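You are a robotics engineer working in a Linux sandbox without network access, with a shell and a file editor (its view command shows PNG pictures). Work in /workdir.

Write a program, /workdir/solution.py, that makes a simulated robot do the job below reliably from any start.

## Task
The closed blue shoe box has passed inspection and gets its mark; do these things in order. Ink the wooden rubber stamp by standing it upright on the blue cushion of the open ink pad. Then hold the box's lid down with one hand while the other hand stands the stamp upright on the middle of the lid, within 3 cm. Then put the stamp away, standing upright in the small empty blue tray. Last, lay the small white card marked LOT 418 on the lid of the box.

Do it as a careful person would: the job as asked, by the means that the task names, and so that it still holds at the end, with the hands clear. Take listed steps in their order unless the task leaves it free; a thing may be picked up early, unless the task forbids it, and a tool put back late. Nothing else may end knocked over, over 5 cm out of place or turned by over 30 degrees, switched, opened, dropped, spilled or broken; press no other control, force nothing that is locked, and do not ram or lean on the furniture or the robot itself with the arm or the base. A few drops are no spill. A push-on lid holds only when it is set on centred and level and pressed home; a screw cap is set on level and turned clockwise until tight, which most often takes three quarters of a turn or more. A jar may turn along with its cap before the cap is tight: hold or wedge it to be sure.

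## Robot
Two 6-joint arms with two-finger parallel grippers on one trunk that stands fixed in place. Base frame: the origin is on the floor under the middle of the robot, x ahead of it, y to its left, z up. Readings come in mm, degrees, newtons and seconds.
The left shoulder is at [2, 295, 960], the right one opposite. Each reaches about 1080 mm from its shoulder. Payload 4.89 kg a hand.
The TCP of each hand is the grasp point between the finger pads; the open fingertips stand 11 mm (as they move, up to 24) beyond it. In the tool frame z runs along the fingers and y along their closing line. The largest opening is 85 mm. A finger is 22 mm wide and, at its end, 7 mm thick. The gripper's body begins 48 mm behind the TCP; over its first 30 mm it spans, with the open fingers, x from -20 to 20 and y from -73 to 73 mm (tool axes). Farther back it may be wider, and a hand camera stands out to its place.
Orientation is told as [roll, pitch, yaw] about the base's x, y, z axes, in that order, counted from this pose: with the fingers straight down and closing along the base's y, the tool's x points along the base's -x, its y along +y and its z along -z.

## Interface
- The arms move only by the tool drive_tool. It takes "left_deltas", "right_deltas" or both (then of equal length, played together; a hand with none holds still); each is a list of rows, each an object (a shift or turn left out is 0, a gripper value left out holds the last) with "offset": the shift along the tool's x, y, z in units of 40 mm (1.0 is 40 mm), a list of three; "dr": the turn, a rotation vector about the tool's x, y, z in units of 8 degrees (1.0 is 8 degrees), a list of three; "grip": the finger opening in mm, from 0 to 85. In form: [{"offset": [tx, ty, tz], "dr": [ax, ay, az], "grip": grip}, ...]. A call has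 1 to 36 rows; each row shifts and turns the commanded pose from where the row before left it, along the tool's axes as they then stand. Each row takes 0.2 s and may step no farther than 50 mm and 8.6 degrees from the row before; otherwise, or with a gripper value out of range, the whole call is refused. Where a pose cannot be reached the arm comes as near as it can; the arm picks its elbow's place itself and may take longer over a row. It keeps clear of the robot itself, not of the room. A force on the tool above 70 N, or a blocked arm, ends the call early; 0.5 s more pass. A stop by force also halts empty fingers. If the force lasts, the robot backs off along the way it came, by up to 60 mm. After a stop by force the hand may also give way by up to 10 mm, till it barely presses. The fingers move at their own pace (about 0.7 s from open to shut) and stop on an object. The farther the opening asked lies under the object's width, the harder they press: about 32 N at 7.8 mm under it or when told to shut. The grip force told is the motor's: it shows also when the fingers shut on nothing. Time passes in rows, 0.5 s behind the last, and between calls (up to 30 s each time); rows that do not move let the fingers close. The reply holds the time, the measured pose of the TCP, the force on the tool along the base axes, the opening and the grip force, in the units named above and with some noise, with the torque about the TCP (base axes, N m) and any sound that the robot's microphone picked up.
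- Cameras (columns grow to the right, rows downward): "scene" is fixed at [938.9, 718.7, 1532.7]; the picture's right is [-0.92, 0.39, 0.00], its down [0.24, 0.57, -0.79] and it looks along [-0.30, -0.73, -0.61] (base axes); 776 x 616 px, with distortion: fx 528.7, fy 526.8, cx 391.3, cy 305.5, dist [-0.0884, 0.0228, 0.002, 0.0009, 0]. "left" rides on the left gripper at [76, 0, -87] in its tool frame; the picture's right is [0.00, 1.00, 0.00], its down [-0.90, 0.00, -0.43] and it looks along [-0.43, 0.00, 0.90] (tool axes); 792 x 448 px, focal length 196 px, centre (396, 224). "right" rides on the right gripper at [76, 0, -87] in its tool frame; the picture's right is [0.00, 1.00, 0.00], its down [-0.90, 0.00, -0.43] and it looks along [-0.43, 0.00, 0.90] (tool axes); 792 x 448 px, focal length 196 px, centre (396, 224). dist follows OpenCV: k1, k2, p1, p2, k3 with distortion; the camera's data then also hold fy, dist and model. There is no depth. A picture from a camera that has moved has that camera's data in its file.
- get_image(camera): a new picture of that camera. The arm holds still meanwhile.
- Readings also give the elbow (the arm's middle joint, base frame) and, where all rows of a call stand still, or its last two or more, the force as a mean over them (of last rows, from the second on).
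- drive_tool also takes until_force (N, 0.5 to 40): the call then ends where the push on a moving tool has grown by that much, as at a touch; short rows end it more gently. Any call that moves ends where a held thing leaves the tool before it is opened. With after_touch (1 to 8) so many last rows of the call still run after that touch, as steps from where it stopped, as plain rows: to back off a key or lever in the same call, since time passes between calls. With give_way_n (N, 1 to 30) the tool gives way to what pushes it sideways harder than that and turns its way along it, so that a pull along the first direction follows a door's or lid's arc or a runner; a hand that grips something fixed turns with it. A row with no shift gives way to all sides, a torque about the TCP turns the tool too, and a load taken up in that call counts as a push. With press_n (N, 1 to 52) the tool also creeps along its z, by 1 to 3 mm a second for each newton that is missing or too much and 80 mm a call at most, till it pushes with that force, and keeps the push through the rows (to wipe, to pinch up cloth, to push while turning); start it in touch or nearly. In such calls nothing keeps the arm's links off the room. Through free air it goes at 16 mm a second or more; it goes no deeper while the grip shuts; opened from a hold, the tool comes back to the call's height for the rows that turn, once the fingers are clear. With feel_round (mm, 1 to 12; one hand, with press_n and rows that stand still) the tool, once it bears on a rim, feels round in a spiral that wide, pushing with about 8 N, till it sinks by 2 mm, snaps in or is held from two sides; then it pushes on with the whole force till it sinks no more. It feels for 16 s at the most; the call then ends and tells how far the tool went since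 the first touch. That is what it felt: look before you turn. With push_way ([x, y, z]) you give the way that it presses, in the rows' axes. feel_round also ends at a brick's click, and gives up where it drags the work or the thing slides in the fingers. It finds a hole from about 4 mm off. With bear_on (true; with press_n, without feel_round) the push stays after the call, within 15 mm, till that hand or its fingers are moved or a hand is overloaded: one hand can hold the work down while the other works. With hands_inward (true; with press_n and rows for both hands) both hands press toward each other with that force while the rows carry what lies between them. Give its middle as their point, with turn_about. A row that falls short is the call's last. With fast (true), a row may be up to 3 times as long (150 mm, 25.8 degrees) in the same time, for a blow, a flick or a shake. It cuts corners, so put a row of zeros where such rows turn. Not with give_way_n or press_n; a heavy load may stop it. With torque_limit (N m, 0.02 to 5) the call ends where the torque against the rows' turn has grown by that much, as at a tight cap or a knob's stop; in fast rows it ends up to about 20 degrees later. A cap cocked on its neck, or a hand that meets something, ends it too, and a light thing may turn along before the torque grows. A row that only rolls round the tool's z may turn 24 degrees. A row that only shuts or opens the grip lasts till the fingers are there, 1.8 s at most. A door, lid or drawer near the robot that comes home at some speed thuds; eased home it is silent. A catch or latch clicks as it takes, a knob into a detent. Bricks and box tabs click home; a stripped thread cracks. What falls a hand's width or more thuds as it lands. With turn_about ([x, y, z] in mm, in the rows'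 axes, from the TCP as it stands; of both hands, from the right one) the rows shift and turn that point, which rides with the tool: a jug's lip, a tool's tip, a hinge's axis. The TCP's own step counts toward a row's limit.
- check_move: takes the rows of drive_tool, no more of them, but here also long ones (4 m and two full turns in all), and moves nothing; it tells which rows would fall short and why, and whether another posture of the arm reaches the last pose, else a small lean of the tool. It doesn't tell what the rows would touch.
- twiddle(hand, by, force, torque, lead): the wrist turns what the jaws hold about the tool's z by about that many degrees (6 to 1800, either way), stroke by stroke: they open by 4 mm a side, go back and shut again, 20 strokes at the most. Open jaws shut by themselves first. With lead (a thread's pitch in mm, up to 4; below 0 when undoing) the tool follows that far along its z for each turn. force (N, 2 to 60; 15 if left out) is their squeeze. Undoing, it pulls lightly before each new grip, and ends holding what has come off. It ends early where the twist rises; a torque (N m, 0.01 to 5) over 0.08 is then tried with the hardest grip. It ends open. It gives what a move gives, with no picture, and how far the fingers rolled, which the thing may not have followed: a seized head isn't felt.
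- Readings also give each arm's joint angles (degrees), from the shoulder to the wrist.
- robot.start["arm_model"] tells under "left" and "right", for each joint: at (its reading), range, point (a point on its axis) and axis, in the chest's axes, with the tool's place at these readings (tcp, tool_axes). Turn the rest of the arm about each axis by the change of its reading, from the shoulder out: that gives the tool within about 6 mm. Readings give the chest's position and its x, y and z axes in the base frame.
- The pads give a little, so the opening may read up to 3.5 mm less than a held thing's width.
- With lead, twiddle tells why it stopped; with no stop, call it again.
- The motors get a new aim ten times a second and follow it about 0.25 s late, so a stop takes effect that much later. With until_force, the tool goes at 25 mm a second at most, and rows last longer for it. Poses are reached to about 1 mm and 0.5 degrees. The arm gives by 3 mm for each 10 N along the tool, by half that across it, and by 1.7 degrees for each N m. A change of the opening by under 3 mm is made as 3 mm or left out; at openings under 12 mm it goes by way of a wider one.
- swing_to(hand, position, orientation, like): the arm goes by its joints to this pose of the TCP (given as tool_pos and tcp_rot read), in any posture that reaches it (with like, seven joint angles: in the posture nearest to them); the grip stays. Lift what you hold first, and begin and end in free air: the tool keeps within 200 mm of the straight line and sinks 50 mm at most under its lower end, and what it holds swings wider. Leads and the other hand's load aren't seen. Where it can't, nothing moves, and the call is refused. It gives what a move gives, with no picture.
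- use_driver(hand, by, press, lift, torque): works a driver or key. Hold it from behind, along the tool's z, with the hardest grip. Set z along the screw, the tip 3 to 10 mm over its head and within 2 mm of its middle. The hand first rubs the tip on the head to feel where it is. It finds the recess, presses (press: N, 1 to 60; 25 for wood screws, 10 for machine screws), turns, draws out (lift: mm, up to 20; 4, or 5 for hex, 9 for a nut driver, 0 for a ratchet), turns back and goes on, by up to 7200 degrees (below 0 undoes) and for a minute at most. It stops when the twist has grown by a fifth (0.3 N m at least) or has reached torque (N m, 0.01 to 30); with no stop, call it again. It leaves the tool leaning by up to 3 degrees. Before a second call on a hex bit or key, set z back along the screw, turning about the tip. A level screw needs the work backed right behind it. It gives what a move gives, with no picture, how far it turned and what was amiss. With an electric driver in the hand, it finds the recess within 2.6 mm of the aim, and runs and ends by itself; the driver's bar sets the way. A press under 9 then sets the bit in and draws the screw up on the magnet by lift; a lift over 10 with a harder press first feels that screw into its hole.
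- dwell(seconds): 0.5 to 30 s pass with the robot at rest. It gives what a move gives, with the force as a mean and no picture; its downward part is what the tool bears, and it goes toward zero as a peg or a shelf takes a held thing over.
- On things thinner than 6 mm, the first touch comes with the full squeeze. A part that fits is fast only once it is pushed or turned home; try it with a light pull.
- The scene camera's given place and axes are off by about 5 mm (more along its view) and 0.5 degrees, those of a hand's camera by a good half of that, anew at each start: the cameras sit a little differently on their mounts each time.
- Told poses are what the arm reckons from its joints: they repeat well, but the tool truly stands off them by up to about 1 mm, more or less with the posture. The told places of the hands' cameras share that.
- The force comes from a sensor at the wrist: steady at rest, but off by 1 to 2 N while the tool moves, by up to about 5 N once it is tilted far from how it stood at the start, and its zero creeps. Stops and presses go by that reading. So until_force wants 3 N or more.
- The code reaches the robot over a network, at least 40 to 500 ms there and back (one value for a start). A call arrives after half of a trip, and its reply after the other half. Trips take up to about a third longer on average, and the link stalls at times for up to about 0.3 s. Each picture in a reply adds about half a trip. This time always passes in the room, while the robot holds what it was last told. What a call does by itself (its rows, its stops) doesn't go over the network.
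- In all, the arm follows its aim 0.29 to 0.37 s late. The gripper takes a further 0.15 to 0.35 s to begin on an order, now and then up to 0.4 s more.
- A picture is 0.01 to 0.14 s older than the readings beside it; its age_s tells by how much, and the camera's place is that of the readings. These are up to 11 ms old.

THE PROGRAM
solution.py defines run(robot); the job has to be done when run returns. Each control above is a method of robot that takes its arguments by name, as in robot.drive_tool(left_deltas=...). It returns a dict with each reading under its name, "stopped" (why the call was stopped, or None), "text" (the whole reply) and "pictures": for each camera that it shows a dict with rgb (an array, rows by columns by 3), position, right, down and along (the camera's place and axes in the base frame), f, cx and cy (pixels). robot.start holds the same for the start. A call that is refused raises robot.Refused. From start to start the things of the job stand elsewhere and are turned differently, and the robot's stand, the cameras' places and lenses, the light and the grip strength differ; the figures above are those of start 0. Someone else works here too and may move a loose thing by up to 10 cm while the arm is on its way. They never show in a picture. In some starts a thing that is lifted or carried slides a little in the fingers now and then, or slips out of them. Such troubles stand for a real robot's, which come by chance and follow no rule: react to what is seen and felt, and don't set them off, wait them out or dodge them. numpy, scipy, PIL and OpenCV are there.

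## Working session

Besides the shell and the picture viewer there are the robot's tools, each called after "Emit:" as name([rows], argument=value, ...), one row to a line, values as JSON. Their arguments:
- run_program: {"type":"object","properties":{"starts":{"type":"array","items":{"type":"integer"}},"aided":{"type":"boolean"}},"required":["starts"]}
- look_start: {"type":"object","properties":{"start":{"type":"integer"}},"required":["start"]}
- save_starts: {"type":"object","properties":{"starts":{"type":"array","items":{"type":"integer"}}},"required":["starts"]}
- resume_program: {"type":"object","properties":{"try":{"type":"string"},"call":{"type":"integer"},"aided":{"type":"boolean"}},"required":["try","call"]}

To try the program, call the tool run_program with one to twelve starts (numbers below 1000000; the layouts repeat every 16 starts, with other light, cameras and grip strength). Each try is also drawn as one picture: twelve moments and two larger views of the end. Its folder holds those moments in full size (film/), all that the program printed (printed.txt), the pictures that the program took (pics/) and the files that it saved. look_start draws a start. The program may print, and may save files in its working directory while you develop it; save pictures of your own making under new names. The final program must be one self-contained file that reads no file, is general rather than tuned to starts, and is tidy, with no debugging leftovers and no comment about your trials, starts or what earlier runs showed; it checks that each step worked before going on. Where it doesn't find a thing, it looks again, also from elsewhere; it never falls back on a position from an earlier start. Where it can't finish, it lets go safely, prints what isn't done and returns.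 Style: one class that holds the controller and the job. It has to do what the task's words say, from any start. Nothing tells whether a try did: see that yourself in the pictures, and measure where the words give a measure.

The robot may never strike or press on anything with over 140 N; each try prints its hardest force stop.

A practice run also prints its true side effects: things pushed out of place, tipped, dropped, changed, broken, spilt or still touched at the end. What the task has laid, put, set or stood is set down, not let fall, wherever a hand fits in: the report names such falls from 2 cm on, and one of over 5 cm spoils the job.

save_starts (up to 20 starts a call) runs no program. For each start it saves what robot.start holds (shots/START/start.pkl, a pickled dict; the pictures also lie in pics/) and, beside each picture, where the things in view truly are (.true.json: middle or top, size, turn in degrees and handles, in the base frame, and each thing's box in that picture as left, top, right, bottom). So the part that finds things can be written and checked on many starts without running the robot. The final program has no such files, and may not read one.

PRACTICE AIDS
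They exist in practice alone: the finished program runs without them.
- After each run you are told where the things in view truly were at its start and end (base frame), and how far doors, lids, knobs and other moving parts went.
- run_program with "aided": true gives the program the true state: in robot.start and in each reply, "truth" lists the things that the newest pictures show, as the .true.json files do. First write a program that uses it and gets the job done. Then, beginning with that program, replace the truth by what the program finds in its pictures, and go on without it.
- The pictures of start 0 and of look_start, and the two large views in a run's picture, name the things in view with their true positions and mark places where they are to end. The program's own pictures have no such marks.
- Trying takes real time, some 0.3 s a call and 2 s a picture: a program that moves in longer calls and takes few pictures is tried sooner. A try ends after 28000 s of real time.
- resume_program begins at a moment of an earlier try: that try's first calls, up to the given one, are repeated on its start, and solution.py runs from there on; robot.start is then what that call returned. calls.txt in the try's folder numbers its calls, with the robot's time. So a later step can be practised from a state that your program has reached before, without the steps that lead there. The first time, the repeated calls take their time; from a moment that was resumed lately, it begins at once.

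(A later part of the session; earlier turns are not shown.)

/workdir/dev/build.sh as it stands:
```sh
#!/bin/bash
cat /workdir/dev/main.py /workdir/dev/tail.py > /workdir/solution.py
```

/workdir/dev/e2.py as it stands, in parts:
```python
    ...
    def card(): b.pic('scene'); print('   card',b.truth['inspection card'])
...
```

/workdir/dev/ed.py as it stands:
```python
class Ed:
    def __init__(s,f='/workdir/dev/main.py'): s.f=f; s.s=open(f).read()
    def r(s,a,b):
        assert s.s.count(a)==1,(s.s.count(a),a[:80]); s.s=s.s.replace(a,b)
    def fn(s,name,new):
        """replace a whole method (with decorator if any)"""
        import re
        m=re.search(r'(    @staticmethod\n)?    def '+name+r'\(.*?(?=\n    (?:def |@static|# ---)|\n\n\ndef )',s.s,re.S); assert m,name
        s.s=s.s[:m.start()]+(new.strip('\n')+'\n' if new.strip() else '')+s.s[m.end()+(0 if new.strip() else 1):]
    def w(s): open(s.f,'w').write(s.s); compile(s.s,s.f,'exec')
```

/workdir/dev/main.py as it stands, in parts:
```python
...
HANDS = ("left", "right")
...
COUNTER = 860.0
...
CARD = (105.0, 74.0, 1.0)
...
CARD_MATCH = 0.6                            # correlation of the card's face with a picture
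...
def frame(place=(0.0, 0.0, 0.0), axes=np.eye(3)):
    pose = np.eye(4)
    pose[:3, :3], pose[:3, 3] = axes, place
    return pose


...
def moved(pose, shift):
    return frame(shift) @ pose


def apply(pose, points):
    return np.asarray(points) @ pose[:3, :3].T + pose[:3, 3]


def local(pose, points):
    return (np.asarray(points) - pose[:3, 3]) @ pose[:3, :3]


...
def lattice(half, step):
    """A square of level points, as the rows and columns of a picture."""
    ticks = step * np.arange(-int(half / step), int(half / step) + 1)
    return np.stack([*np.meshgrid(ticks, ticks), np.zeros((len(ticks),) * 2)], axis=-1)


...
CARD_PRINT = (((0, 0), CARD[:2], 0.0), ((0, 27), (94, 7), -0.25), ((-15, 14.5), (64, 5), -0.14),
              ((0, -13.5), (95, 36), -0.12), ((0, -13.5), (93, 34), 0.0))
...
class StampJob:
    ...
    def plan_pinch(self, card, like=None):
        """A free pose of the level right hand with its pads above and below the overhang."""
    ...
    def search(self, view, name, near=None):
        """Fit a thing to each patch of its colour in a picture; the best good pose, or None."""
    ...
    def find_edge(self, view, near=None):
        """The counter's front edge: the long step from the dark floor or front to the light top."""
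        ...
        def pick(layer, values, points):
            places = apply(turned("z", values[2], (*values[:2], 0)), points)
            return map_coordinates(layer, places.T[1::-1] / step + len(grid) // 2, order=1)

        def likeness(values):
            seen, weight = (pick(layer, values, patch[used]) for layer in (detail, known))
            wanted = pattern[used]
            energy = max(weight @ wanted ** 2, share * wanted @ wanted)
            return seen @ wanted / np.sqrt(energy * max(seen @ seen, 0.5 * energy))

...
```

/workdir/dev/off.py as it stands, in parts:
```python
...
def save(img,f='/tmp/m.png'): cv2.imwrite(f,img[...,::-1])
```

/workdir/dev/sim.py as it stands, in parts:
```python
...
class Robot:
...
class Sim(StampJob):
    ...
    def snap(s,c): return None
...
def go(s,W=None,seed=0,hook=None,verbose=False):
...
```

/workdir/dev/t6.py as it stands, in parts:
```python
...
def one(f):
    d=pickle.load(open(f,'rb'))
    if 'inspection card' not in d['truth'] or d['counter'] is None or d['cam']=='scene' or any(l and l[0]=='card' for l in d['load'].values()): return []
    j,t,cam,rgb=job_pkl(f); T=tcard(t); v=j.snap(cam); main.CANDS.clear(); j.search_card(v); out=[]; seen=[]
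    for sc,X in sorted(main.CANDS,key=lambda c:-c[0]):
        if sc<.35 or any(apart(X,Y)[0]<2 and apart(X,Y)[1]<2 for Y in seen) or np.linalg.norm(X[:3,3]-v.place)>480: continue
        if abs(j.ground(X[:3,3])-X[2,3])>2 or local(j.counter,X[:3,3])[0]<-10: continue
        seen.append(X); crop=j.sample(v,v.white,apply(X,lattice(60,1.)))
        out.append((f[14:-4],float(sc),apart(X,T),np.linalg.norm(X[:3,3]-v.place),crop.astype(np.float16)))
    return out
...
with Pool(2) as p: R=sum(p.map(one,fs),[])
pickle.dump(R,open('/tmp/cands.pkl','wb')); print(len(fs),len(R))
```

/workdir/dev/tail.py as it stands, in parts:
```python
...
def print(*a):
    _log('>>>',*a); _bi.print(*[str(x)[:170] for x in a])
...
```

```bash
cd /workdir/dev; cat > t7.py <<'E'
from off import *
R=pickle.load(open('/tmp/cands.pkl','rb'))
P=lattice(60,1.); fine=lattice(60,.5)
def face(pr):
    f=np.zeros(fine.shape[:2])
    for m,s,sh in pr[1:]: f[np.all(np.abs(fine[...,:2]-m)<=np.divide(s,2),axis=-1)]=sh
    return f
inner=np.all(np.abs(P[...,:2])<np.divide(CARD[:2],2)-2.5,axis=-1)
def det(img,s1,s2,k):
    known=np.isfinite(img).astype(np.float32); im=np.nan_to_num(img).astype(np.float32)
    a,b=(cv2.GaussianBlur(im,(0,0),s)/(cv2.GaussianBlur(known,(0,0),s)+1e-6) for s in(s1,s2)); return known*np.tanh((a-b)/k),known
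true=np.array([r[2][0]<9 and r[2][1]<4 for r in R]); false=np.array([r[2][0]>14 or r[2][1]>10 for r in R]); full=np.array([r[1] for r in R])
vis=np.array([np.isfinite(r[4][inner]).mean() for r in R])
print(true.sum(),false.sum())
def rep(name,s):
    T=true&(vis>.6); print(name,'true',np.percentile(s[T],[0,2,5,10,25,50]).round(2),'own',np.percentile(s[true&(vis<=.6)],[10,25,50]).round(2),'false',np.percentile(s[false],[90,95,99,100]).round(2),'miss@maxfalse',(s[T]<s[false].max()).mean().round(2))
rep('full',full)
for s1,s2,k in((1.4,4,.03),(1.4,4,.06),(2,5,.03),(1.,3,.03)):
    pat,_=det(np.where(inner,cv2.GaussianBlur(face(CARD_PRINT),(0,0),2.)[::2,::2],np.nan),s1,s2,k); S=[]
    for r in R:
        d,kn=det(np.where(inner,r[4].astype(np.float32),np.nan),s1,s2,k); e=max((kn*pat**2).sum(),.5*(pat**2).sum())
        S.append((d*pat).sum()/np.sqrt(e*max((d*d).sum(),.3*e)))
    S=np.array(S); rep(f'print{s1,s2,k}',S); rep('   mean',(S+full)/2); rep('   2:1',(2*S+full)/3)
    if s1==1.4 and k==.03: print([(R[i][0],round(R[i][2][0]),round(R[i][2][1]),round(S[i],2),round(full[i],2),round(vis[i],2)) for i in np.argsort(-(S+full)*false)[:10]])
E
./py t7.py 2>&1 | sed 's/np.float[0-9]*//g'
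```

```text
284 929
full true [0.41 0.46 0.53 0.59 0.67 0.76] own [0.42 0.57 0.65] false [0.57 0.61 0.66 0.69] miss@maxfalse 0.32
print(1.4, 4, 0.03) true [0.38 0.52 0.58 0.63 0.73 0.8 ] own [0.5  0.58 0.68] false [0.67 0.7  0.73 0.76] miss@maxfalse 0.36
   mean true [0.49 0.55 0.6  0.65 0.71 0.76] own [0.46 0.56 0.66] false [0.56 0.58 0.62 0.71] miss@maxfalse 0.25
   2:1 true [0.45 0.56 0.6  0.64 0.73 0.77] own [0.49 0.57 0.68] false [0.59 0.62 0.66 0.72] miss@maxfalse 0.24
[('008_start14/c079_right', 19, 1, (0.73), (0.69), (0.28)), ('007_start4/c096_left', 15, 0, (0.66), (0.66), (0.86)), ('007_start4/c084_left', 16, 0, (0.65), (0.66), (0.84)), ('005_start0/c093_left', 114, 176, (0.73), (0.57), (0.82)), ('007_start9/c088_left', 114, 8, (0.72), (0.54), (1.0)), ('007_start8/c063_left', 383, 50, (0.73), (0.52), (1.0)), ('008_start8/c063_left', 383, 50, (0.73), (0.53), (1.0)), ('007_start10/c010_left', 59, 179, (0.75), (0.5), (0.75)), ('008_start12/c087_right', 122, 19, (0.68), (0.57), (0.81)), ('008_start10/c177_left', 277, 35, (0.75), (0.48), (0.7))]
print(1.4, 4, 0.06) true [0.32 0.55 0.58 0.65 0.76 0.83] own [0.55 0.61 0.73] false [0.76 0.79 0.82 0.83] miss@maxfalse 0.51
   mean true [0.45 0.55 0.6  0.66 0.72 0.78] own [0.49 0.58 0.68] false [0.6  0.63 0.66 0.71] miss@maxfalse 0.23
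   2:1 true [0.41 0.55 0.6  0.66 0.75 0.79] own [0.51 0.59 0.7 ] false [0.66 0.68 0.71 0.73] miss@maxfalse 0.23
print(2, 5, 0.03) true [0.38 0.51 0.56 0.63 0.74 0.84] own [0.51 0.58 0.69] false [0.65 0.68 0.73 0.77] miss@maxfalse 0.3
   mean true [0.48 0.56 0.6  0.65 0.72 0.78] own [0.47 0.55 0.68] false [0.55 0.57 0.61 0.68] miss@maxfalse 0.18
   2:1 true [0.45 0.55 0.59 0.65 0.73 0.8 ] own [0.51 0.55 0.69] false [0.58 0.61 0.64 0.68] miss@maxfalse 0.18
print(1.0, 3, 0.03) true [0.36 0.51 0.56 0.59 0.66 0.74] own [0.47 0.57 0.63] false [0.66 0.71 0.74 0.78] miss@maxfalse 0.79
   mean true [0.48 0.52 0.57 0.63 0.68 0.73] own [0.44 0.57 0.66] false [0.56 0.59 0.61 0.7 ] miss@maxfalse 0.32
   2:1 true [0.44 0.53 0.57 0.62 0.68 0.73] own [0.45 0.56 0.65] false [0.59 0.63 0.65 0.7 ] miss@maxfalse 0.33
```

```bash
cd /workdir/dev; cat >> t7.py <<'E'
print('-----')
T=[i for i in range(len(R)) if true[i] and vis[i]>.98 and R[i][3]<340 and full[i]>.7]
M=np.nanmean([R[i][4].astype(np.float32)-np.nanmedian(R[i][4][inner].astype(np.float32)) for i in T],axis=0)
save(np.dstack([cv2.resize(np.uint8(np.clip(200+500*M[::-1],0,255)),None,fx=5,fy=5,interpolation=cv2.INTER_CUBIC)]*3)); np.save('/tmp/M.npy',M)
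zones=[inner&(P[...,1]>=20.5),inner&(P[...,1]<20.5)&(P[...,1]>=8),inner&(P[...,1]<8)]
for nm,base in(('boxes',cv2.GaussianBlur(face(CARD_PRINT),(0,0),2.)[::2,::2]),('learned',M)):
  for s1,s2,k in((1.4,4,.03),(1.,3,.05)):
    pat,_=det(np.where(inner,base,np.nan),s1,s2,k); S=[]
    for r in R:
        d,kn=det(np.where(inner,r[4].astype(np.float32),np.nan),s1,s2,k); z=[]
        for Z in zones:
            e=max((kn*pat**2)[Z].sum(),.4*(pat**2)[Z].sum()); z.append((d*pat)[Z].sum()/np.sqrt(e*max((d*d)[Z].sum(),.1*e)))
        S.append(z)
    S=np.array(S); print(nm,s1,s2,k)
    rep('  line2',S[:,1]); rep('  frame',S[:,2]); rep('  mean3',S.mean(1)); rep('  mean4',(S.sum(1)+full)/4); rep('  min12',S[:,:2].min(1))
E
./py t7.py 2>&1 | sed 's/np.float[0-9]*//g' | sed -n '/-----/,$p'
```

```text
-----
boxes 1.4 4 0.03
  line2 true [0.33 0.46 0.55 0.67 0.74 0.79] own [0.5  0.55 0.65] false [0.44 0.5  0.69 0.85] miss@maxfalse 0.96
  frame true [0.09 0.13 0.2  0.27 0.44 0.53] own [0.12 0.18 0.3 ] false [0.19 0.23 0.35 0.42] miss@maxfalse 0.23
  mean3 true [0.4  0.5  0.53 0.59 0.66 0.73] own [0.48 0.52 0.59] false [0.45 0.47 0.53 0.6 ] miss@maxfalse 0.12
  mean4 true [0.45 0.54 0.58 0.6  0.68 0.72] own [0.5  0.53 0.59] false [0.45 0.47 0.52 0.62] miss@maxfalse 0.13
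  min12 true [0.21 0.43 0.55 0.67 0.74 0.79] own [0.5  0.55 0.65] false [0.43 0.48 0.64 0.74] miss@maxfalse 0.26
boxes 1.0 3 0.05
  line2 true [0.15 0.4  0.52 0.62 0.7  0.75] own [0.39 0.48 0.6 ] false [0.54 0.58 0.7  0.82] miss@maxfalse 0.95
  frame true [-0.11  0.07  0.14  0.23  0.33  0.47] own [0.16 0.29 0.34] false [0.13 0.17 0.28 0.45] miss@maxfalse 0.47
  mean3 true [0.36 0.45 0.48 0.53 0.61 0.66] own [0.41 0.52 0.56] false [0.46 0.48 0.52 0.6 ] miss@maxfalse 0.2
  mean4 true [0.42 0.48 0.52 0.56 0.63 0.68] own [0.44 0.5  0.59] false [0.46 0.48 0.51 0.61] miss@maxfalse 0.2
  min12 true [0.15 0.35 0.49 0.61 0.69 0.75] own [0.39 0.48 0.6 ] false [0.53 0.56 0.65 0.76] miss@maxfalse 0.62
learned 1.4 4 0.03
  line2 true [0.41 0.57 0.72 0.76 0.88 0.95] own [0.46 0.69 0.8 ] false [0.34 0.41 0.57 0.7 ] miss@maxfalse 0.04
  frame true [-0.01  0.22  0.32  0.41  0.55  0.71] own [0.15 0.29 0.36] false [0.23 0.3  0.43 0.58] miss@maxfalse 0.3
  mean3 true [0.51 0.59 0.64 0.68 0.78 0.86] own [0.5  0.57 0.7 ] false [0.38 0.41 0.48 0.56] miss@maxfalse 0.01
  mean4 true [0.54 0.59 0.63 0.69 0.75 0.83] own [0.48 0.59 0.71] false [0.4  0.42 0.47 0.56] miss@maxfalse 0.01
  min12 true [0.22 0.52 0.69 0.75 0.87 0.95] own [0.46 0.69 0.8 ] false [0.33 0.39 0.52 0.69] miss@maxfalse 0.05
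learned 1.0 3 0.05
  line2 true [0.28 0.55 0.65 0.72 0.87 0.93] own [0.31 0.6  0.81] false [0.39 0.42 0.55 0.67] miss@maxfalse 0.06
  frame true [0.04 0.2  0.29 0.37 0.54 0.66] own [0.22 0.28 0.52] false [0.14 0.2  0.35 0.5 ] miss@maxfalse 0.22
  mean3 true [0.5  0.56 0.6  0.65 0.74 0.84] own [0.43 0.53 0.73] false [0.37 0.4  0.44 0.54] miss@maxfalse 0.02
  mean4 true [0.5  0.56 0.59 0.66 0.72 0.81] own [0.43 0.54 0.73] false [0.39 0.41 0.45 0.55] miss@maxfalse 0.02
  min12 true [0.17 0.49 0.63 0.71 0.86 0.92] own [0.31 0.6  0.81] false [0.38 0.41 0.53 0.63] miss@maxfalse 0.05
```

View /tmp/m.png

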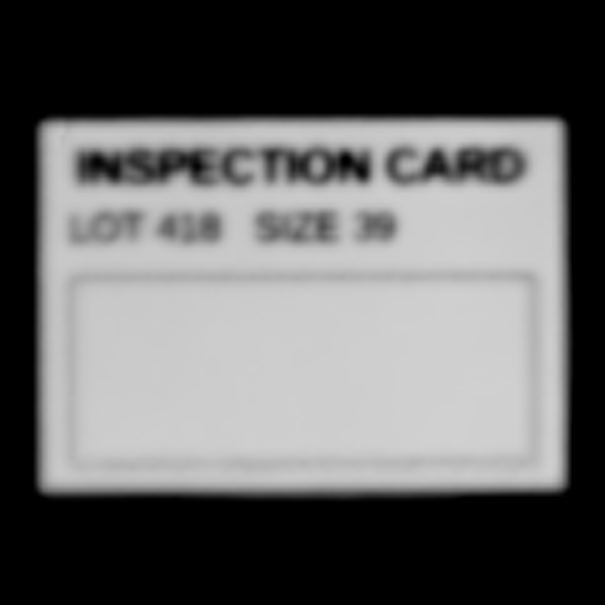

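```bash
cd /workdir/dev; cat > e1.py <<'E'
from ed import Ed
e=Ed()
a=e.s.index("# The card's face, painted"); b=e.s.index("CARD_BALLS =")
e.s=e.s[:a]+'''# The card's face, painted in this order: middle, size and log brightness of paper, words and frame.
CARD_PRINT = (((0, 0), CARD[:2], 0.0), ((-15.5, 27.9), (59, 7), -0.3), ((30.8, 27.9), (28, 7), -0.3),
              ((-31.4, 15.8), (30.5, 6), -0.14), ((4.7, 15.8), (28.5, 6), -0.14),
              ((0, -12.6), (93, 38.4), -0.15), ((0, -12.6), (91, 36.4), 0.0))
'''+e.s[b:]
a=e.s.index("        def likeness(values):"); b=e.s.index("        best = CARD_MATCH, None")
e.s=e.s[:a]+'''        def likeness(values):
            """The mean of the correlations of the outline, the frame and the two lines of words."""
            seen, weight = (pick(layer, values, patch[used]) for layer in (detail, known))
            common, power, energy, whole = (np.bincount(zones, terms) for terms in (
                seen * pattern[used], seen ** 2, weight * pattern[used] ** 2, pattern[used] ** 2))
            scores = common / np.sqrt(energy * np.maximum(power, 0.2 * energy) + 1e-6)
            return scores @ (energy / whole) / max(np.sum(energy / whole), 4.0 * share)

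'''+e.s[b:]
e.r('''        half = len(patch) // 2
''','''        zones = np.where(inner, 1 + np.digitize(patch[..., 1], (10.0, 21.0)), 0)[used]
        half = len(patch) // 2
''')
e.r("np.divide(CARD[:2], 2) - 4.0, axis=-1)","np.divide(CARD[:2], 2) - 3.0, axis=-1)")
e.w()
E
./py e1.py; sed -i 's/if sc<.35 or/if sc<.3 or/' t6.py; time ./py t6.py; cat > t7.py <<'E'
from off import *
R=pickle.load(open('/tmp/cands.pkl','rb')); P=lattice(60,1.)
inner=np.all(np.abs(P[...,:2])<np.divide(CARD[:2],2)-2.5,axis=-1)
true=np.array([r[2][0]<9 and r[2][1]<4 for r in R]); false=np.array([r[2][0]>14 or r[2][1]>10 for r in R]); s=np.array([r[1] for r in R])
vis=np.array([np.isfinite(r[4][inner]).mean() for r in R]); T=true&(vis>.6)
print(true.sum(),false.sum(),'true',np.percentile(s[T],[0,2,5,10,25,50]).round(2),'own',np.percentile(s[true&(vis<=.6)],[10,25,50]).round(2),'false',np.percentile(s[false],[90,95,99,100]).round(2))
print([(R[i][0],round(R[i][2][0]),round(R[i][2][1]),round(s[i],2),round(vis[i],2)) for i in np.argsort(-s*false)[:12]])
print([(R[i][0],round(s[i],2),round(vis[i],2)) for i in np.argsort(s+~T)[:12]])
E
./py t7.py | sed 's/np.float[0-9]*//g'
```

```text
662 911
287 611 true [0.36 0.52 0.56 0.61 0.69 0.8 ] own [0.43 0.56 0.67] false [0.46 0.5  0.57 0.62]
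[('007_start4/c084_left', 20, 0, (0.62), (0.88)), ('007_start4/c090_left', 17, 0, (0.61), (0.88)), ('008_start10/c189_left', 157, 35, (0.59), (1.0)), ('008_start10/c181_left', 154, 35, (0.59), (1.0)), ('008_start10/c188_left', 156, 35, (0.58), (1.0)), ('008_start10/c144_right', 13, 180, (0.58), (1.0)), ('007_start10/c005_right', 13, 180, (0.57), (1.0)), ('008_start10/c005_right', 13, 180, (0.57), (1.0)), ('007_start6/c028_right', 14, 179, (0.57), (1.0)), ('007_start6/c031_right', 14, 179, (0.55), (0.99)), ('007_start9/c088_left', 17, 1, (0.54), (0.98)), ('008_start10/c185_left', 150, 35, (0.54), (1.0))]
[('007_start10/c017_left', (0.36), (0.62)), ('008_start8/c067_left', (0.5), (0.76)), ('007_start8/c067_left', (0.51), (0.78)), ('008_start4/c028_right', (0.51), (0.69)), ('007_start7/c033_right', (0.51), (0.65)), ('008_start10/c150_right', (0.52), (0.79)), ('008_start8/c010_left', (0.52), (1.0)), ('007_start4/c028_right', (0.52), (0.7)), ('007_start7/c035_right', (0.52), (0.67)), ('007_start8/c010_left', (0.53), (1.0)), ('008_start10/c165_left', (0.53), (1.0)), ('008_start10/c161_left', (0.55), (1.0))]
real	4m2.078s
user	7m50.660s
sys	0m7.276s
```

```bash
cd /workdir/dev; cat >> t7.py <<'E'
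import re
S=[]
for i in np.where(true)[0]:
    run,c=R[i][0].split('/'); n=int(c[1:4]); L=open(f'/workdir/runs/{run}/log.txt').read()
    m=re.search(rf'^#{n} .*',L,re.M)
    if 'see_card' in m.group(0): S.append((round(s[i],2),round(vis[i],2),R[i][0][4:],m.group(0).split()[2].split('/')[0][:5]))
print(len(S),sorted(S)[:22])
E
./py t7.py | sed 's/np.float[0-9]*//g' | tail -1
cat > t8.py <<'E'
from sim import *
from multiprocessing import Pool
def f(s):
    rec=[]; old=Robot.set
    def st(r,h,T,flip,op=None):
        old(r,h,T,flip); j=r.job
        if j.held[h]:
            p=apply(T@j.held[h][1],(0,0,30 if j.held[h][0]=='stamp' else 0)); rec.append((j.held[h][0],local(j.counter,p)[0],p[2]-860))
    Robot.set=st; ok,txt,j=go(s,seed=s); Robot.set=old
    out=f'{s} {ok}'
    for n in('stamp','card'):
        A=np.array([r[1:] for r in rec if r[0]==n]); out+=f' | {n} rows {len(A)} mindepth {A[:,0].min():.0f} rows<60: {(A[:,0]<60).sum()} rows<0: {(A[:,0]<0).sum()} maxh {A[:,1].max():.0f}'
    return out
with Pool(2) as p: print('\n'.join(p.map(f,range(16))))
E
./py t8.py
```

```text
[('007_start10/c017_left', (0.36), (0.62)), ('008_start8/c067_left', (0.5), (0.76)), ('007_start8/c067_left', (0.51), (0.78)), ('008_start4/c028_right', (0.51), (0.69)), ('007_start7/c033_right', (0.51), (0.65)), ('008_start10/c150_right', (0.52), (0.79)), ('008_start8/c010_left', (0.52), (1.0)), ('007_start4/c028_right', (0.52), (0.7)), ('007_start7/c035_right', (0.52), (0.67)), ('007_start8/c010_left', (0.53), (1.0)), ('008_start10/c165_left', (0.53), (1.0)), ('008_start10/c161_left', (0.55), (1.0))]
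0 True | stamp rows 174 mindepth 75 rows<60: 0 rows<0: 0 maxh 185 | card rows 52 mindepth 10 rows<60: 27 rows<0: 0 maxh 209
1 True | stamp rows 153 mindepth 151 rows<60: 0 rows<0: 0 maxh 185 | card rows 53 mindepth 23 rows<60: 24 rows<0: 0 maxh 198
2 True | stamp rows 150 mindepth 170 rows<60: 0 rows<0: 0 maxh 185 | card rows 56 mindepth 12 rows<60: 27 rows<0: 0 maxh 191
3 True | stamp rows 152 mindepth 103 rows<60: 0 rows<0: 0 maxh 185 | card rows 54 mindepth 9 rows<60: 25 rows<0: 0 maxh 186
4 True | stamp rows 161 mindepth 134 rows<60: 0 rows<0: 0 maxh 185 | card rows 48 mindepth 14 rows<60: 25 rows<0: 0 maxh 193
5 True | stamp rows 182 mindepth 123 rows<60: 0 rows<0: 0 maxh 185 | card rows 51 mindepth 10 rows<60: 27 rows<0: 0 maxh 192
6 True | stamp rows 158 mindepth 145 rows<60: 0 rows<0: 0 maxh 185 | card rows 50 mindepth 18 rows<60: 25 rows<0: 0 maxh 193
7 True | stamp rows 162 mindepth 129 rows<60: 0 rows<0: 0 maxh 185 | card rows 49 mindepth 18 rows<60: 25 rows<0: 0 maxh 195
8 True | stamp rows 145 mindepth 145 rows<60: 0 rows<0: 0 maxh 185 | card rows 49 mindepth 13 rows<60: 25 rows<0: 0 maxh 187
9 True | stamp rows 165 mindepth 133 rows<60: 0 rows<0: 0 maxh 196 | card rows 60 mindepth 11 rows<60: 28 rows<0: 0 maxh 185
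10 True | stamp rows 163 mindepth 124 rows<60: 0 rows<0: 0 maxh 185 | card rows 52 mindepth 17 rows<60: 24 rows<0: 0 maxh 186
11 True | stamp rows 156 mindepth 105 rows<60: 0 rows<0: 0 maxh 185 | card rows 56 mindepth 16 rows<60: 26 rows<0: 0 maxh 192
12 True | stamp rows 169 mindepth 76 rows<60: 0 rows<0: 0 maxh 185 | card rows 53 mindepth 13 rows<60: 26 rows<0: 0 maxh 191
13 True | stamp rows 156 mindepth 156 rows<60: 0 rows<0: 0 maxh 185 | card rows 52 mindepth 10 rows<60: 26 rows<0: 0 maxh 185
14 True | stamp rows 157 mindepth 127 rows<60: 0 rows<0: 0 maxh 185 | card rows 55 mindepth 12 rows<60: 28 rows<0: 0 maxh 189
15 True | stamp rows 148 mindepth 120 rows<60: 0 rows<0: 0 maxh 185 | card rows 48 mindepth 16 rows<60: 25 rows<0: 0 maxh 192Traceback (most recent call last):
  File "/workdir/dev/t7.py", line 12, in <module>
    run,c=R[i][0].split('/'); n=int(c[1:4]); L=open(f'/workdir/runs/{run}/log.txt').read()
                                               ~~~~^^^^^^^^^^^^^^^^^^^^^^^^^^^^^^^^
FileNotFoundError: [Errno 2] No such file or directory: '/workdir/runs/005_start0/log.txt'
```

```bash
cd /workdir/dev; sed -i "s|    run,c=R\[i\]\[0\].split('/'); n=|    if R[i][0].startswith('005'): continue\n    run,c=R[i][0].split('/'); n=|" t7.py; ./py t7.py | sed 's/np.float[0-9]*//g' | tail -1; grep -n "def match_card" -A52 main.py
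```

```text
171 [((0.38), (0.36), 'start4/c094_left', 'slide'), ((0.39), (0.53), 'start8/c075_right', 'slide'), ((0.42), (0.55), 'start8/c081_right', 'slide'), ((0.43), (0.37), 'start10/c089_left', 'slide'), ((0.43), (0.54), 'start8/c087_right', 'slide'), ((0.44), (0.45), 'start7/c083_right', 'slide'), ((0.56), (0.43), 'start4/c088_left', 'slide'), ((0.57), (0.46), 'start4/c094_left', 'slide'), ((0.58), (0.41), 'start4/c082_left', 'slide'), ((0.59), (0.59), 'start10/c098_left', 'slide'), ((0.6), (0.92), 'start10/c135_left', 'pinch'), ((0.6), (0.92), 'start10/c159_left', 'pinch'), ((0.61), (0.69), 'start10/c091_left', 'find_'), ((0.61), (0.81), 'start10/c205_left', 'find_'), ((0.61), (0.92), 'start10/c123_left', 'pinch'), ((0.62), (0.66), 'start4/c084_left', 'find_'), ((0.62), (0.84), 'start10/c205_left', 'find_'), ((0.62), (0.88), 'start13/c072_left', 'find_'), ((0.62), (0.92), 'start10/c147_left', 'pinch'), ((0.63), (0.59), 'start10/c098_left', 'slide'), ((0.63), (0.66), 'start15/c101_right', 'slide'), ((0.63), (0.88), 'start13/c076_left', 'find_')]
928:    def match_card(self, view, plane, reach, share):
929-        """Score and pose of the place within reach on a plane that looks most like the card.
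930-
931-        share is how much of the card has to be in sight for a full score.
932-        """
933-        step = 2.0
934-        grid, patch = lattice(reach + 80.0, step), lattice(76.0, step)
935-        flat = self.sample(view, view.white, apply(plane, grid))
936-        known, detail = np.isfinite(flat).astype(np.float32), self.detail(flat)
937-        paper = np.nan_to_num(self.sample(view, view.colours["paper"], apply(plane, grid))).astype(np.float32)
938-        fine = lattice(76.0, 0.5)
939-        face = np.full(fine.shape[:2], -0.25)
940-        for middle, size, shade in CARD_PRINT:
941-            face[np.all(np.abs(fine[..., :2] - middle) <= np.divide(size, 2), axis=-1)] = shade
942-        pattern = self.detail(cv2.GaussianBlur(face, (0, 0), 3.0)[::4, ::4])
943-        used = np.all(np.abs(patch[..., :2]) < np.divide(CARD[:2], 2) + 8.0, axis=-1)
944-        inner = np.all(np.abs(patch[..., :2]) < np.divide(CARD[:2], 2) - 3.0, axis=-1)
945-        zones = np.where(inner, 1 + np.digitize(patch[..., 1], (10.0, 21.0)), 0)[used]
946-        half = len(patch) // 2
947-        likely = cv2.blur(paper, (25, 25))[half:-half, half:-half] >= share - 0.5
948-        guesses = []
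949-        for yaw in range(0, 360, 6):
950-            spin = cv2.getRotationMatrix2D((half, half), -yaw, 1.0)
951-            scores = likely * cv2.matchTemplate(detail, cv2.warpAffine(pattern * used, spin, used.shape), cv2.TM_CCORR)
952-            row, column = np.unravel_index(scores.argmax(), scores.shape)
953-            guesses.append((scores[row, column], np.array([*grid[row + half, column + half, :2], yaw])))
954-
955-        def pick(layer, values, points):
956-            places = apply(turned("z", values[2], (*values[:2], 0)), points)
957-            return map_coordinates(layer, places.T[1::-1] / step + len(grid) // 2, order=1)
958-
959-        def likeness(values):
960-            """The mean of the correlations of the outline, the frame and the two lines of words."""
961-            seen, weight = (pick(layer, values, patch[used]) for layer in (detail, known))
962-            common, power, energy, whole = (np.bincount(zones, terms) for terms in (
963-                seen * pattern[used], seen ** 2, weight * pattern[used] ** 2, pattern[used] ** 2))
964-            scores = common / np.sqrt(energy * np.maximum(power, 0.2 * energy) + 1e-6)
965-            return scores @ (energy / whole) / max(np.sum(energy / whole), 4.0 * share)
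966-
967-        best = CARD_MATCH, None
968-        for _, guess in sorted(guesses, key=lambda guess: -guess[0])[:6]:
969-            values = minimize(lambda values: -likeness(values), guess, method="Nelder-Mead", options={
970-                "initial_simplex": guess + np.vstack([np.zeros(3), 2.0 * np.eye(3)]), "xatol": 0.1, "fatol": 1e-3}).x
971-            white, shown = (pick(layer, values, patch[inner]).mean() for layer in (paper, known))
972-            if likeness(values) > best[0] and white > 0.7 * shown > 0.15:
973-                best = likeness(values), plane @ turned("z", values[2], (*values[:2], 0))
974-        return best
975-
976-    @staticmethod
977-    def detail(image):
978-        """The edges and thin lines of a picture, all about equally strong; 0 where it is NaN."""
979-        known, image = np.isfinite(image).astype(np.float32), np.nan_to_num(image).astype(np.float32)
980-        sharp, soft = (cv2.GaussianBlur(image, (0, 0), sigma) / (cv2.GaussianBlur(known, (0, 0), sigma) + 1e-6)
```

```bash
cd /workdir/dev; cat > e1.py <<'E'
from ed import Ed
e=Ed()
e.r("CARD_MATCH = 0.6  ","CARD_MATCH = 0.57 ")
e.r('''            if stopped:
                raise RuntimeError(stopped)''','''            if stopped and "left the tool" in stopped:
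                self.load[hand] = None
            if stopped:
                raise RuntimeError(stopped)''')
e.r('''        if self.counter is None:
            for hand in HANDS:
                self.counter = self.find_edge(self.snap(hand))
                if self.counter is not None:
                    break
            else:
                raise RuntimeError("the counter's edge is not seen")
''','''        for camera in (*HANDS, "scene"):
            if self.counter is None:
                self.counter = self.find_edge(self.snap(camera))
        if self.counter is None:
            raise RuntimeError("the counter's edge is not seen")
''')
e.r('''        ends = [end for end in ends if self.plan_pinch(moved(card, self.counter[:3, :3] @ (end - now))) is not None]
''','''        ends = [end for end in ends if self.plan_pinch(moved(card, self.counter[:3, :3] @ (end - now))) is not None]
        if card[2, 3] > COUNTER + 5:
            ends = [local(self.counter, self.things["box"][:3, 3])]
''')
e.r('''"""Hand, tool pose on the card, and the card's next stop (counter frame) toward the edge."""''','''"""Hand, tool pose on the card, and the card's next stop in the counter's frame.

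        A card on the counter goes toward the edge, one on the rim of the lid to its middle.
        """''')
e.r('''"""Draw the card toward the counter's edge with the shut fingertips, stage by stage."""''','''"""Draw the card along with the shut fingertips, stage by stage and by sight."""''')
e.w()
E
./py e1.py; ./py sim.py 0 5 13; ./build.sh
```

```text
OK   0 87c 722r gap43 4s l:s@14 l:s@130 l:s@3 r:c@130 0 
OK   5 96c 839r gap33 6s l:s@14 l:s@130 l:s@3 r:c@130 1 inking the stamp: the stamp is not where it was seen
OK   13 80c 711r gap48 3s l:s@14 l:s@130 l:s@3 r:c@130 0 
```

Emit:
run_program(starts=[13,16,17,18,19,21,22,23,25,26], aided=true)

```text
start 13: the program ran to its end; ended at 256 s after 121 calls; force stops 0; side effects: none; picture: runs/009_start13/film.png
truly, at the start (base frame, mm): rubber stamp middle [866.0, 168.0, 899.0], turned 0.0 degrees; ink pad top [925.0, 77.0, 874.0], turned -97.0 degrees; box lid middle [790.0, -232.0, 972.0], turned -118.0 degrees; sachet tray top [894.0, 316.0, 863.0], turned 114.0 degrees; inspection card middle [677.0, 103.0, 860.0], turned 88.0 degrees; shoe box middle [790.0, -232.0, 923.0], turned -118.0 degrees
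truly, at the end (base frame, mm): rubber stamp middle [892.0, 324.0, 903.0], turned 96.0 degrees; ink pad top [925.0, 77.0, 874.0], turned -97.0 degrees; box lid middle [790.0, -232.0, 972.0], turned -118.0 degrees; sachet tray top [894.0, 316.0, 863.0], turned 114.0 degrees; inspection card middle [791.0, -228.0, 990.0], turned 79.0 degrees
truly, parts that move: spray bottle trigger turns from 0 (shut) to 20 (open) degrees: -0 at the start, -0 to -0 on the way, -0 at the end; detector switch turns from 0 (shut) to 90 (open) degrees: 0 at the start, 0 to 0 on the way, 0 at the end; left bench cupboard door turns from 0 (shut) to 108 (open) degrees: 0 at the start, 0 to 0 on the way, 0 at the end; top packing bench drawer slides from 0 (shut) to 495 (open) mm: 0 at the start, 0 to 0 on the way, 0 at the end
done: inking the stamp
done: stamping the lid
done: putting the stamp away
done: laying the card on the lid
truth: ['ink pad 2mm tilt0', 'box lid 1mm tilt0', 'sachet tray 8mm tilt0']

start 16: the program ran to its end; ended at 234 s after 113 calls; force stops 0; side effects: none; picture: runs/009_start16/film.png
truly, at the start (base frame, mm): rubber stamp middle [894.0, 282.0, 899.0], turned 0.0 degrees; ink pad top [962.0, 57.0, 874.0], turned 36.0 degrees; box lid middle [755.0, -243.0, 972.0], turned 98.0 degrees; sachet tray top [709.0, 269.0, 863.0], turned -161.0 degrees; inspection card middle [702.0, -4.0, 860.0], turned -93.0 degrees; sachet tray middle [709.0, 269.0, 875.0], turned -71.0 degrees
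truly, at the end (base frame, mm): rubber stamp middle [708.0, 269.0, 903.0], turned 43.0 degrees; ink pad top [962.0, 57.0, 874.0], turned 36.0 degrees; box lid middle [755.0, -243.0, 972.0], turned 98.0 degrees; sachet tray top [709.0, 269.0, 863.0], turned -161.0 degrees; inspection card middle [750.0, -235.0, 990.0], turned -90.0 degrees; sachet tray middle [709.0, 269.0, 875.0], turned -71.0 degrees; shoe box middle [755.0, -243.0, 923.0], turned 98.0 degrees
truly, parts that move: spray bottle trigger turns from 0 (shut) to 20 (open) degrees: -0 at the start, -0 to -0 on the way, -0 at the end; left bench cupboard door turns from 0 (shut) to 108 (open) degrees: 0 at the start, 0 to 0 on the way, 0 at the end
done: inking the stamp
done: stamping the lid
done: putting the stamp away
done: laying the card on the lid
truth: ['ink pad 2mm tilt0', 'box lid 3mm tilt0', 'sachet tray 1mm tilt0']

start 17: the program ran to its end; ended at 240 s after 113 calls; force stops 0; side effects: none; picture: runs/009_start17/film.png
truly, at the start (base frame, mm): rubber stamp middle [814.0, 200.0, 899.0], turned 0.0 degrees; ink pad top [945.0, 52.0, 874.0], turned -41.0 degrees; box lid middle [777.0, -208.0, 972.0], turned 172.0 degrees; sachet tray top [953.0, 357.0, 863.0], turned 135.0 degrees; inspection card middle [676.0, 143.0, 860.0], turned -20.0 degrees; shoe box middle [777.0, -208.0, 923.0], turned 172.0 degrees
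truly, at the end (base frame, mm): rubber stamp middle [949.0, 354.0, 903.0], turned -19.0 degrees; ink pad top [945.0, 52.0, 874.0], turned -41.0 degrees; box lid middle [777.0, -208.0, 972.0], turned 172.0 degrees; sachet tray top [953.0, 357.0, 863.0], turned 135.0 degrees; inspection card middle [769.0, -215.0, 990.0], turned -21.0 degrees
truly, parts that move: spray bottle trigger turns from 0 (shut) to 20 (open) degrees: -0 at the start, -0 to -0 on the way, -0 at the end; left bench cupboard door turns from 0 (shut) to 108 (open) degrees: 0 at the start, 0 to 0 on the way, 0 at the end
done: inking the stamp
done: stamping the lid
done: putting the stamp away
done: laying the card on the lid
truth: ['ink pad 3mm tilt0', 'box lid 9mm tilt0', 'sachet tray 5mm tilt0']

start 18: the program ran to its end; ended at 259 s after 113 calls; force stops 0; side effects: none; picture: runs/009_start18/film.png
truly, at the start (base frame, mm): rubber stamp middle [746.0, 203.0, 899.0], turned 0.0 degrees; ink pad top [893.0, 99.0, 874.0], turned -134.0 degrees; box lid middle [755.0, -217.0, 972.0], turned 0.0 degrees; sachet tray top [842.0, 332.0, 863.0], turned -68.0 degrees; inspection card middle [613.0, 167.0, 860.0], turned -98.0 degrees; shoe box middle [755.0, -217.0, 923.0], turned 0.0 degrees
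truly, at the end (base frame, mm): rubber stamp middle [834.0, 331.0, 903.0], turned 55.0 degrees; ink pad top [893.0, 99.0, 874.0], turned -134.0 degrees; box lid middle [755.0, -217.0, 972.0], turned -1.0 degrees; sachet tray top [842.0, 332.0, 863.0], turned -68.0 degrees; inspection card middle [751.0, -215.0, 990.0], turned -110.0 degrees
truly, parts that move: spray bottle trigger turns from 0 (shut) to 20 (open) degrees: -0 at the start, -0 to -0 on the way, -0 at the end; left bench cupboard door turns from 0 (shut) to 108 (open) degrees: 0 at the start, 0 to 0 on the way, 0 at the end
done: inking the stamp
done: stamping the lid
done: putting the stamp away
done: laying the card on the lid
truth: ['ink pad 6mm tilt0', 'box lid 8mm tilt0', 'sachet tray 8mm tilt0']

start 19: the program ran to its end; ended at 415 s after 97 calls; force stops 0; side effects: none; picture: runs/009_start19/film.png
truly, at the start (base frame, mm): rubber stamp middle [732.0, 31.0, 899.0], turned 0.0 degrees; ink pad top [936.0, 3.0, 874.0], turned -62.0 degrees; box lid middle [884.0, -306.0, 972.0], turned -93.0 degrees; sachet tray top [801.0, 263.0, 863.0], turned 57.0 degrees; inspection card middle [804.0, 17.0, 860.0], turned 91.0 degrees
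truly, at the end (base frame, mm): rubber stamp middle [796.0, 267.0, 903.0], turned -14.0 degrees; ink pad top [936.0, 3.0, 874.0], turned -62.0 degrees; box lid middle [884.0, -306.0, 972.0], turned -93.0 degrees; sachet tray top [801.0, 263.0, 863.0], turned 57.0 degrees; inspection card middle [804.0, 17.0, 860.0], turned 91.0 degrees
truly, parts that move: spray bottle trigger turns from 0 (shut) to 20 (open) degrees: -0 at the start, -0 to -0 on the way, -0 at the end; top packing bench drawer slides from 0 (shut) to 495 (open) mm: 0 at the start, 0 to 0 on the way, 0 at the end
done: inking the stamp
done: stamping the lid
done: putting the stamp away
laying the card on the lid: no free way for the card to the counter's edge
laying the card on the lid: no free way for the card to the counter's edge
laying the card on the lid: no free way for the card to the counter's edge
laying the card on the lid: no free way for the card to the counter's edge
laying the card on the lid: no free way for the card to the counter's edge
laying the card on the lid: no free way for the card to the counter's edge
laying the card on the lid: no free way for the card to the counter's edge
laying the card on the lid: no free way for the card to the counter's edge
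not done: laying the card on the lid
truth: ['ink pad 6mm tilt0', 'box lid 6mm tilt0', 'sachet tray 6mm tilt0']

start 21: the program ran to its end; ended at 272 s after 119 calls; force stops 0; side effects: none; picture: runs/009_start21/film.png
truly, at the start (base frame, mm): rubber stamp middle [808.0, 171.0, 899.0], turned 0.0 degrees; ink pad top [927.0, 135.0, 874.0], turned -177.0 degrees; box lid middle [750.0, -327.0, 972.0], turned 102.0 degrees; sachet tray top [1036.0, 319.0, 863.0], turned 45.0 degrees; inspection card middle [748.0, -23.0, 860.0], turned 56.0 degrees
truly, at the end (base frame, mm): rubber stamp middle [1036.0, 322.0, 903.0], turned 7.0 degrees; ink pad top [927.0, 135.0, 874.0], turned -177.0 degrees; box lid middle [750.0, -327.0, 972.0], turned 102.0 degrees; sachet tray top [1036.0, 319.0, 863.0], turned 45.0 degrees; inspection card middle [742.0, -332.0, 990.0], turned 66.0 degrees; shoe box middle [750.0, -327.0, 923.0], turned 102.0 degrees
truly, parts that move: spray bottle trigger turns from 0 (shut) to 20 (open) degrees: -0 at the start, -0 to -0 on the way, -0 at the end; second packing bench drawer slides from 0 (shut) to 495 (open) mm: 0 at the start, 0 to 0 on the way, 0 at the end; top packing bench drawer slides from 0 (shut) to 495 (open) mm: 0 at the start, 0 to 0 on the way, 0 at the end; left bench cupboard door turns from 0 (shut) to 108 (open) degrees: 0 at the start, 0 to 0 on the way, 0 at the end
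done: inking the stamp
done: stamping the lid
done: putting the stamp away
done: laying the card on the lid
truth: ['ink pad 1mm tilt0', 'box lid 1mm tilt0', 'sachet tray 3mm tilt0']

start 22: the program ran to its end; ended at 267 s after 124 calls; force stops 0; side effects: none; picture: runs/009_start22/film.png
truly, at the start (base frame, mm): rubber stamp middle [784.0, 163.0, 899.0], turned 0.0 degrees; ink pad top [899.0, 16.0, 874.0], turned -10.0 degrees; box lid middle [722.0, -229.0, 972.0], turned 27.0 degrees; sachet tray top [1013.0, 398.0, 863.0], turned 91.0 degrees; inspection card middle [730.0, 59.0, 860.0], turned -163.0 degrees
truly, at the end (base frame, mm): rubber stamp middle [1009.0, 400.0, 903.0], turned 45.0 degrees; ink pad top [899.0, 16.0, 874.0], turned -10.0 degrees; box lid middle [722.0, -229.0, 972.0], turned 27.0 degrees; sachet tray top [1013.0, 398.0, 863.0], turned 91.0 degrees; inspection card middle [724.0, -226.0, 990.0], turned -176.0 degrees; shoe box middle [722.0, -229.0, 923.0], turned 27.0 degrees
truly, parts that move: spray bottle trigger turns from 0 (shut) to 20 (open) degrees: -0 at the start, -0 to -0 on the way, -0 at the end; top packing bench drawer slides from 0 (shut) to 495 (open) mm: 0 at the start, 0 to 0 on the way, 0 at the end; left bench cupboard door turns from 0 (shut) to 108 (open) degrees: 0 at the start, 0 to 0 on the way, 0 at the end
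done: inking the stamp
done: stamping the lid
done: putting the stamp away
done: laying the card on the lid
truth: ['ink pad 2mm tilt0', 'box lid 4mm tilt0', 'sachet tray 4mm tilt0']

start 23: the program ran to its end; ended at 250 s after 120 calls; force stops 0; side effects: none; picture: runs/009_start23/film.png
truly, at the start (base frame, mm): rubber stamp middle [776.0, 102.0, 899.0], turned 0.0 degrees; ink pad top [888.0, 40.0, 874.0], turned -168.0 degrees; box lid middle [710.0, -366.0, 972.0], turned -136.0 degrees; sachet tray top [979.0, 275.0, 863.0], turned -17.0 degrees; inspection card middle [717.0, -91.0, 860.0], turned 160.0 degrees; shoe box middle [710.0, -366.0, 923.0], turned -136.0 degrees
truly, at the end (base frame, mm): rubber stamp middle [984.0, 278.0, 903.0], turned 62.0 degrees; ink pad top [888.0, 40.0, 874.0], turned -168.0 degrees; box lid middle [710.0, -366.0, 972.0], turned -136.0 degrees; sachet tray top [979.0, 275.0, 863.0], turned -17.0 degrees; inspection card middle [705.0, -370.0, 990.0], turned 167.0 degrees; shoe box middle [710.0, -366.0, 923.0], turned -136.0 degrees
truly, parts that move: top packing bench drawer slides from 0 (shut) to 495 (open) mm: 0 at the start, 0 to 0 on the way, 0 at the end; spray bottle trigger turns from 0 (shut) to 20 (open) degrees: -0 at the start, -0 to -0 on the way, -0 at the end; second packing bench drawer slides from 0 (shut) to 495 (open) mm: 0 at the start, 0 to 0 on the way, 0 at the end; left bench cupboard door turns from 0 (shut) to 108 (open) degrees: 0 at the start, 0 to 0 on the way, 0 at the end
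done: inking the stamp
done: stamping the lid
done: putting the stamp away
done: laying the card on the lid
truth: ['ink pad 1mm tilt0', 'box lid 4mm tilt0', 'sachet tray 6mm tilt0']

start 25: the program ran to its end; ended at 287 s after 138 calls; force stops 0; side effects: none; picture: runs/009_start25/film.png
truly, at the start (base frame, mm): rubber stamp middle [712.0, 118.0, 899.0], turned 0.0 degrees; ink pad top [837.0, 51.0, 874.0], turned -96.0 degrees; box lid middle [710.0, -260.0, 972.0], turned -120.0 degrees; sachet tray top [812.0, 357.0, 864.0], turned -21.0 degrees; inspection card middle [641.0, 235.0, 860.0], turned 98.0 degrees; shoe box middle [710.0, -260.0, 923.0], turned -120.0 degrees
truly, at the end (base frame, mm): rubber stamp middle [815.0, 359.0, 904.0], turned -81.0 degrees; ink pad top [837.0, 51.0, 874.0], turned -96.0 degrees; box lid middle [710.0, -260.0, 972.0], turned -120.0 degrees; sachet tray top [812.0, 357.0, 864.0], turned -21.0 degrees; inspection card middle [704.0, -255.0, 990.0], turned 85.0 degrees; shoe box middle [710.0, -260.0, 923.0], turned -120.0 degrees
truly, parts that move: spray bottle trigger turns from 0 (shut) to 20 (open) degrees: -0 at the start, -0 to -0 on the way, -0 at the end; detector switch turns from 0 (shut) to 90 (open) degrees: 0 at the start, 0 to 0 on the way, 0 at the end; top packing bench drawer slides from 0 (shut) to 495 (open) mm: 0 at the start, 0 to 0 on the way, 0 at the end; left bench cupboard door turns from 0 (shut) to 108 (open) degrees: 0 at the start, 0 to 0 on the way, 0 at the end
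done: inking the stamp
done: stamping the lid
putting the stamp away: the stamp is not where it was seen
putting the stamp away: the stamp is not where it was seen
done: putting the stamp away
done: laying the card on the lid
truth: ['ink pad 2mm tilt0', 'box lid 4mm tilt0', 'sachet tray 4mm tilt0']

start 26: the program ran to its end; ended at 261 s after 124 calls; force stops 0; side effects: none; picture: runs/009_start26/film.png
truly, at the start (base frame, mm): rubber stamp middle [753.0, 262.0, 899.0], turned 0.0 degrees; ink pad top [970.0, 127.0, 874.0], turned 65.0 degrees; box lid middle [875.0, -250.0, 972.0], turned -101.0 degrees; sachet tray top [1024.0, 409.0, 863.0], turned -68.0 degrees; inspection card middle [787.0, 33.0, 860.0], turned 100.0 degrees
truly, at the end (base frame, mm): rubber stamp middle [1025.0, 411.0, 903.0], turned 99.0 degrees; ink pad top [970.0, 127.0, 874.0], turned 65.0 degrees; box lid middle [875.0, -250.0, 972.0], turned -101.0 degrees; sachet tray top [1024.0, 409.0, 863.0], turned -68.0 degrees; inspection card middle [871.0, -246.0, 990.0], turned 90.0 degrees
truly, parts that move: spray bottle trigger turns from 0 (shut) to 20 (open) degrees: -0 at the start, -0 to -0 on the way, -0 at the end; left bench cupboard door turns from 0 (shut) to 108 (open) degrees: 0 at the start, 0 to 0 on the way, 0 at the end
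done: inking the stamp
done: stamping the lid
done: putting the stamp away
done: laying the card on the lid
truth: ['ink pad 3mm tilt0', 'box lid 10mm tilt0', 'sachet tray 2mm tilt0']
```

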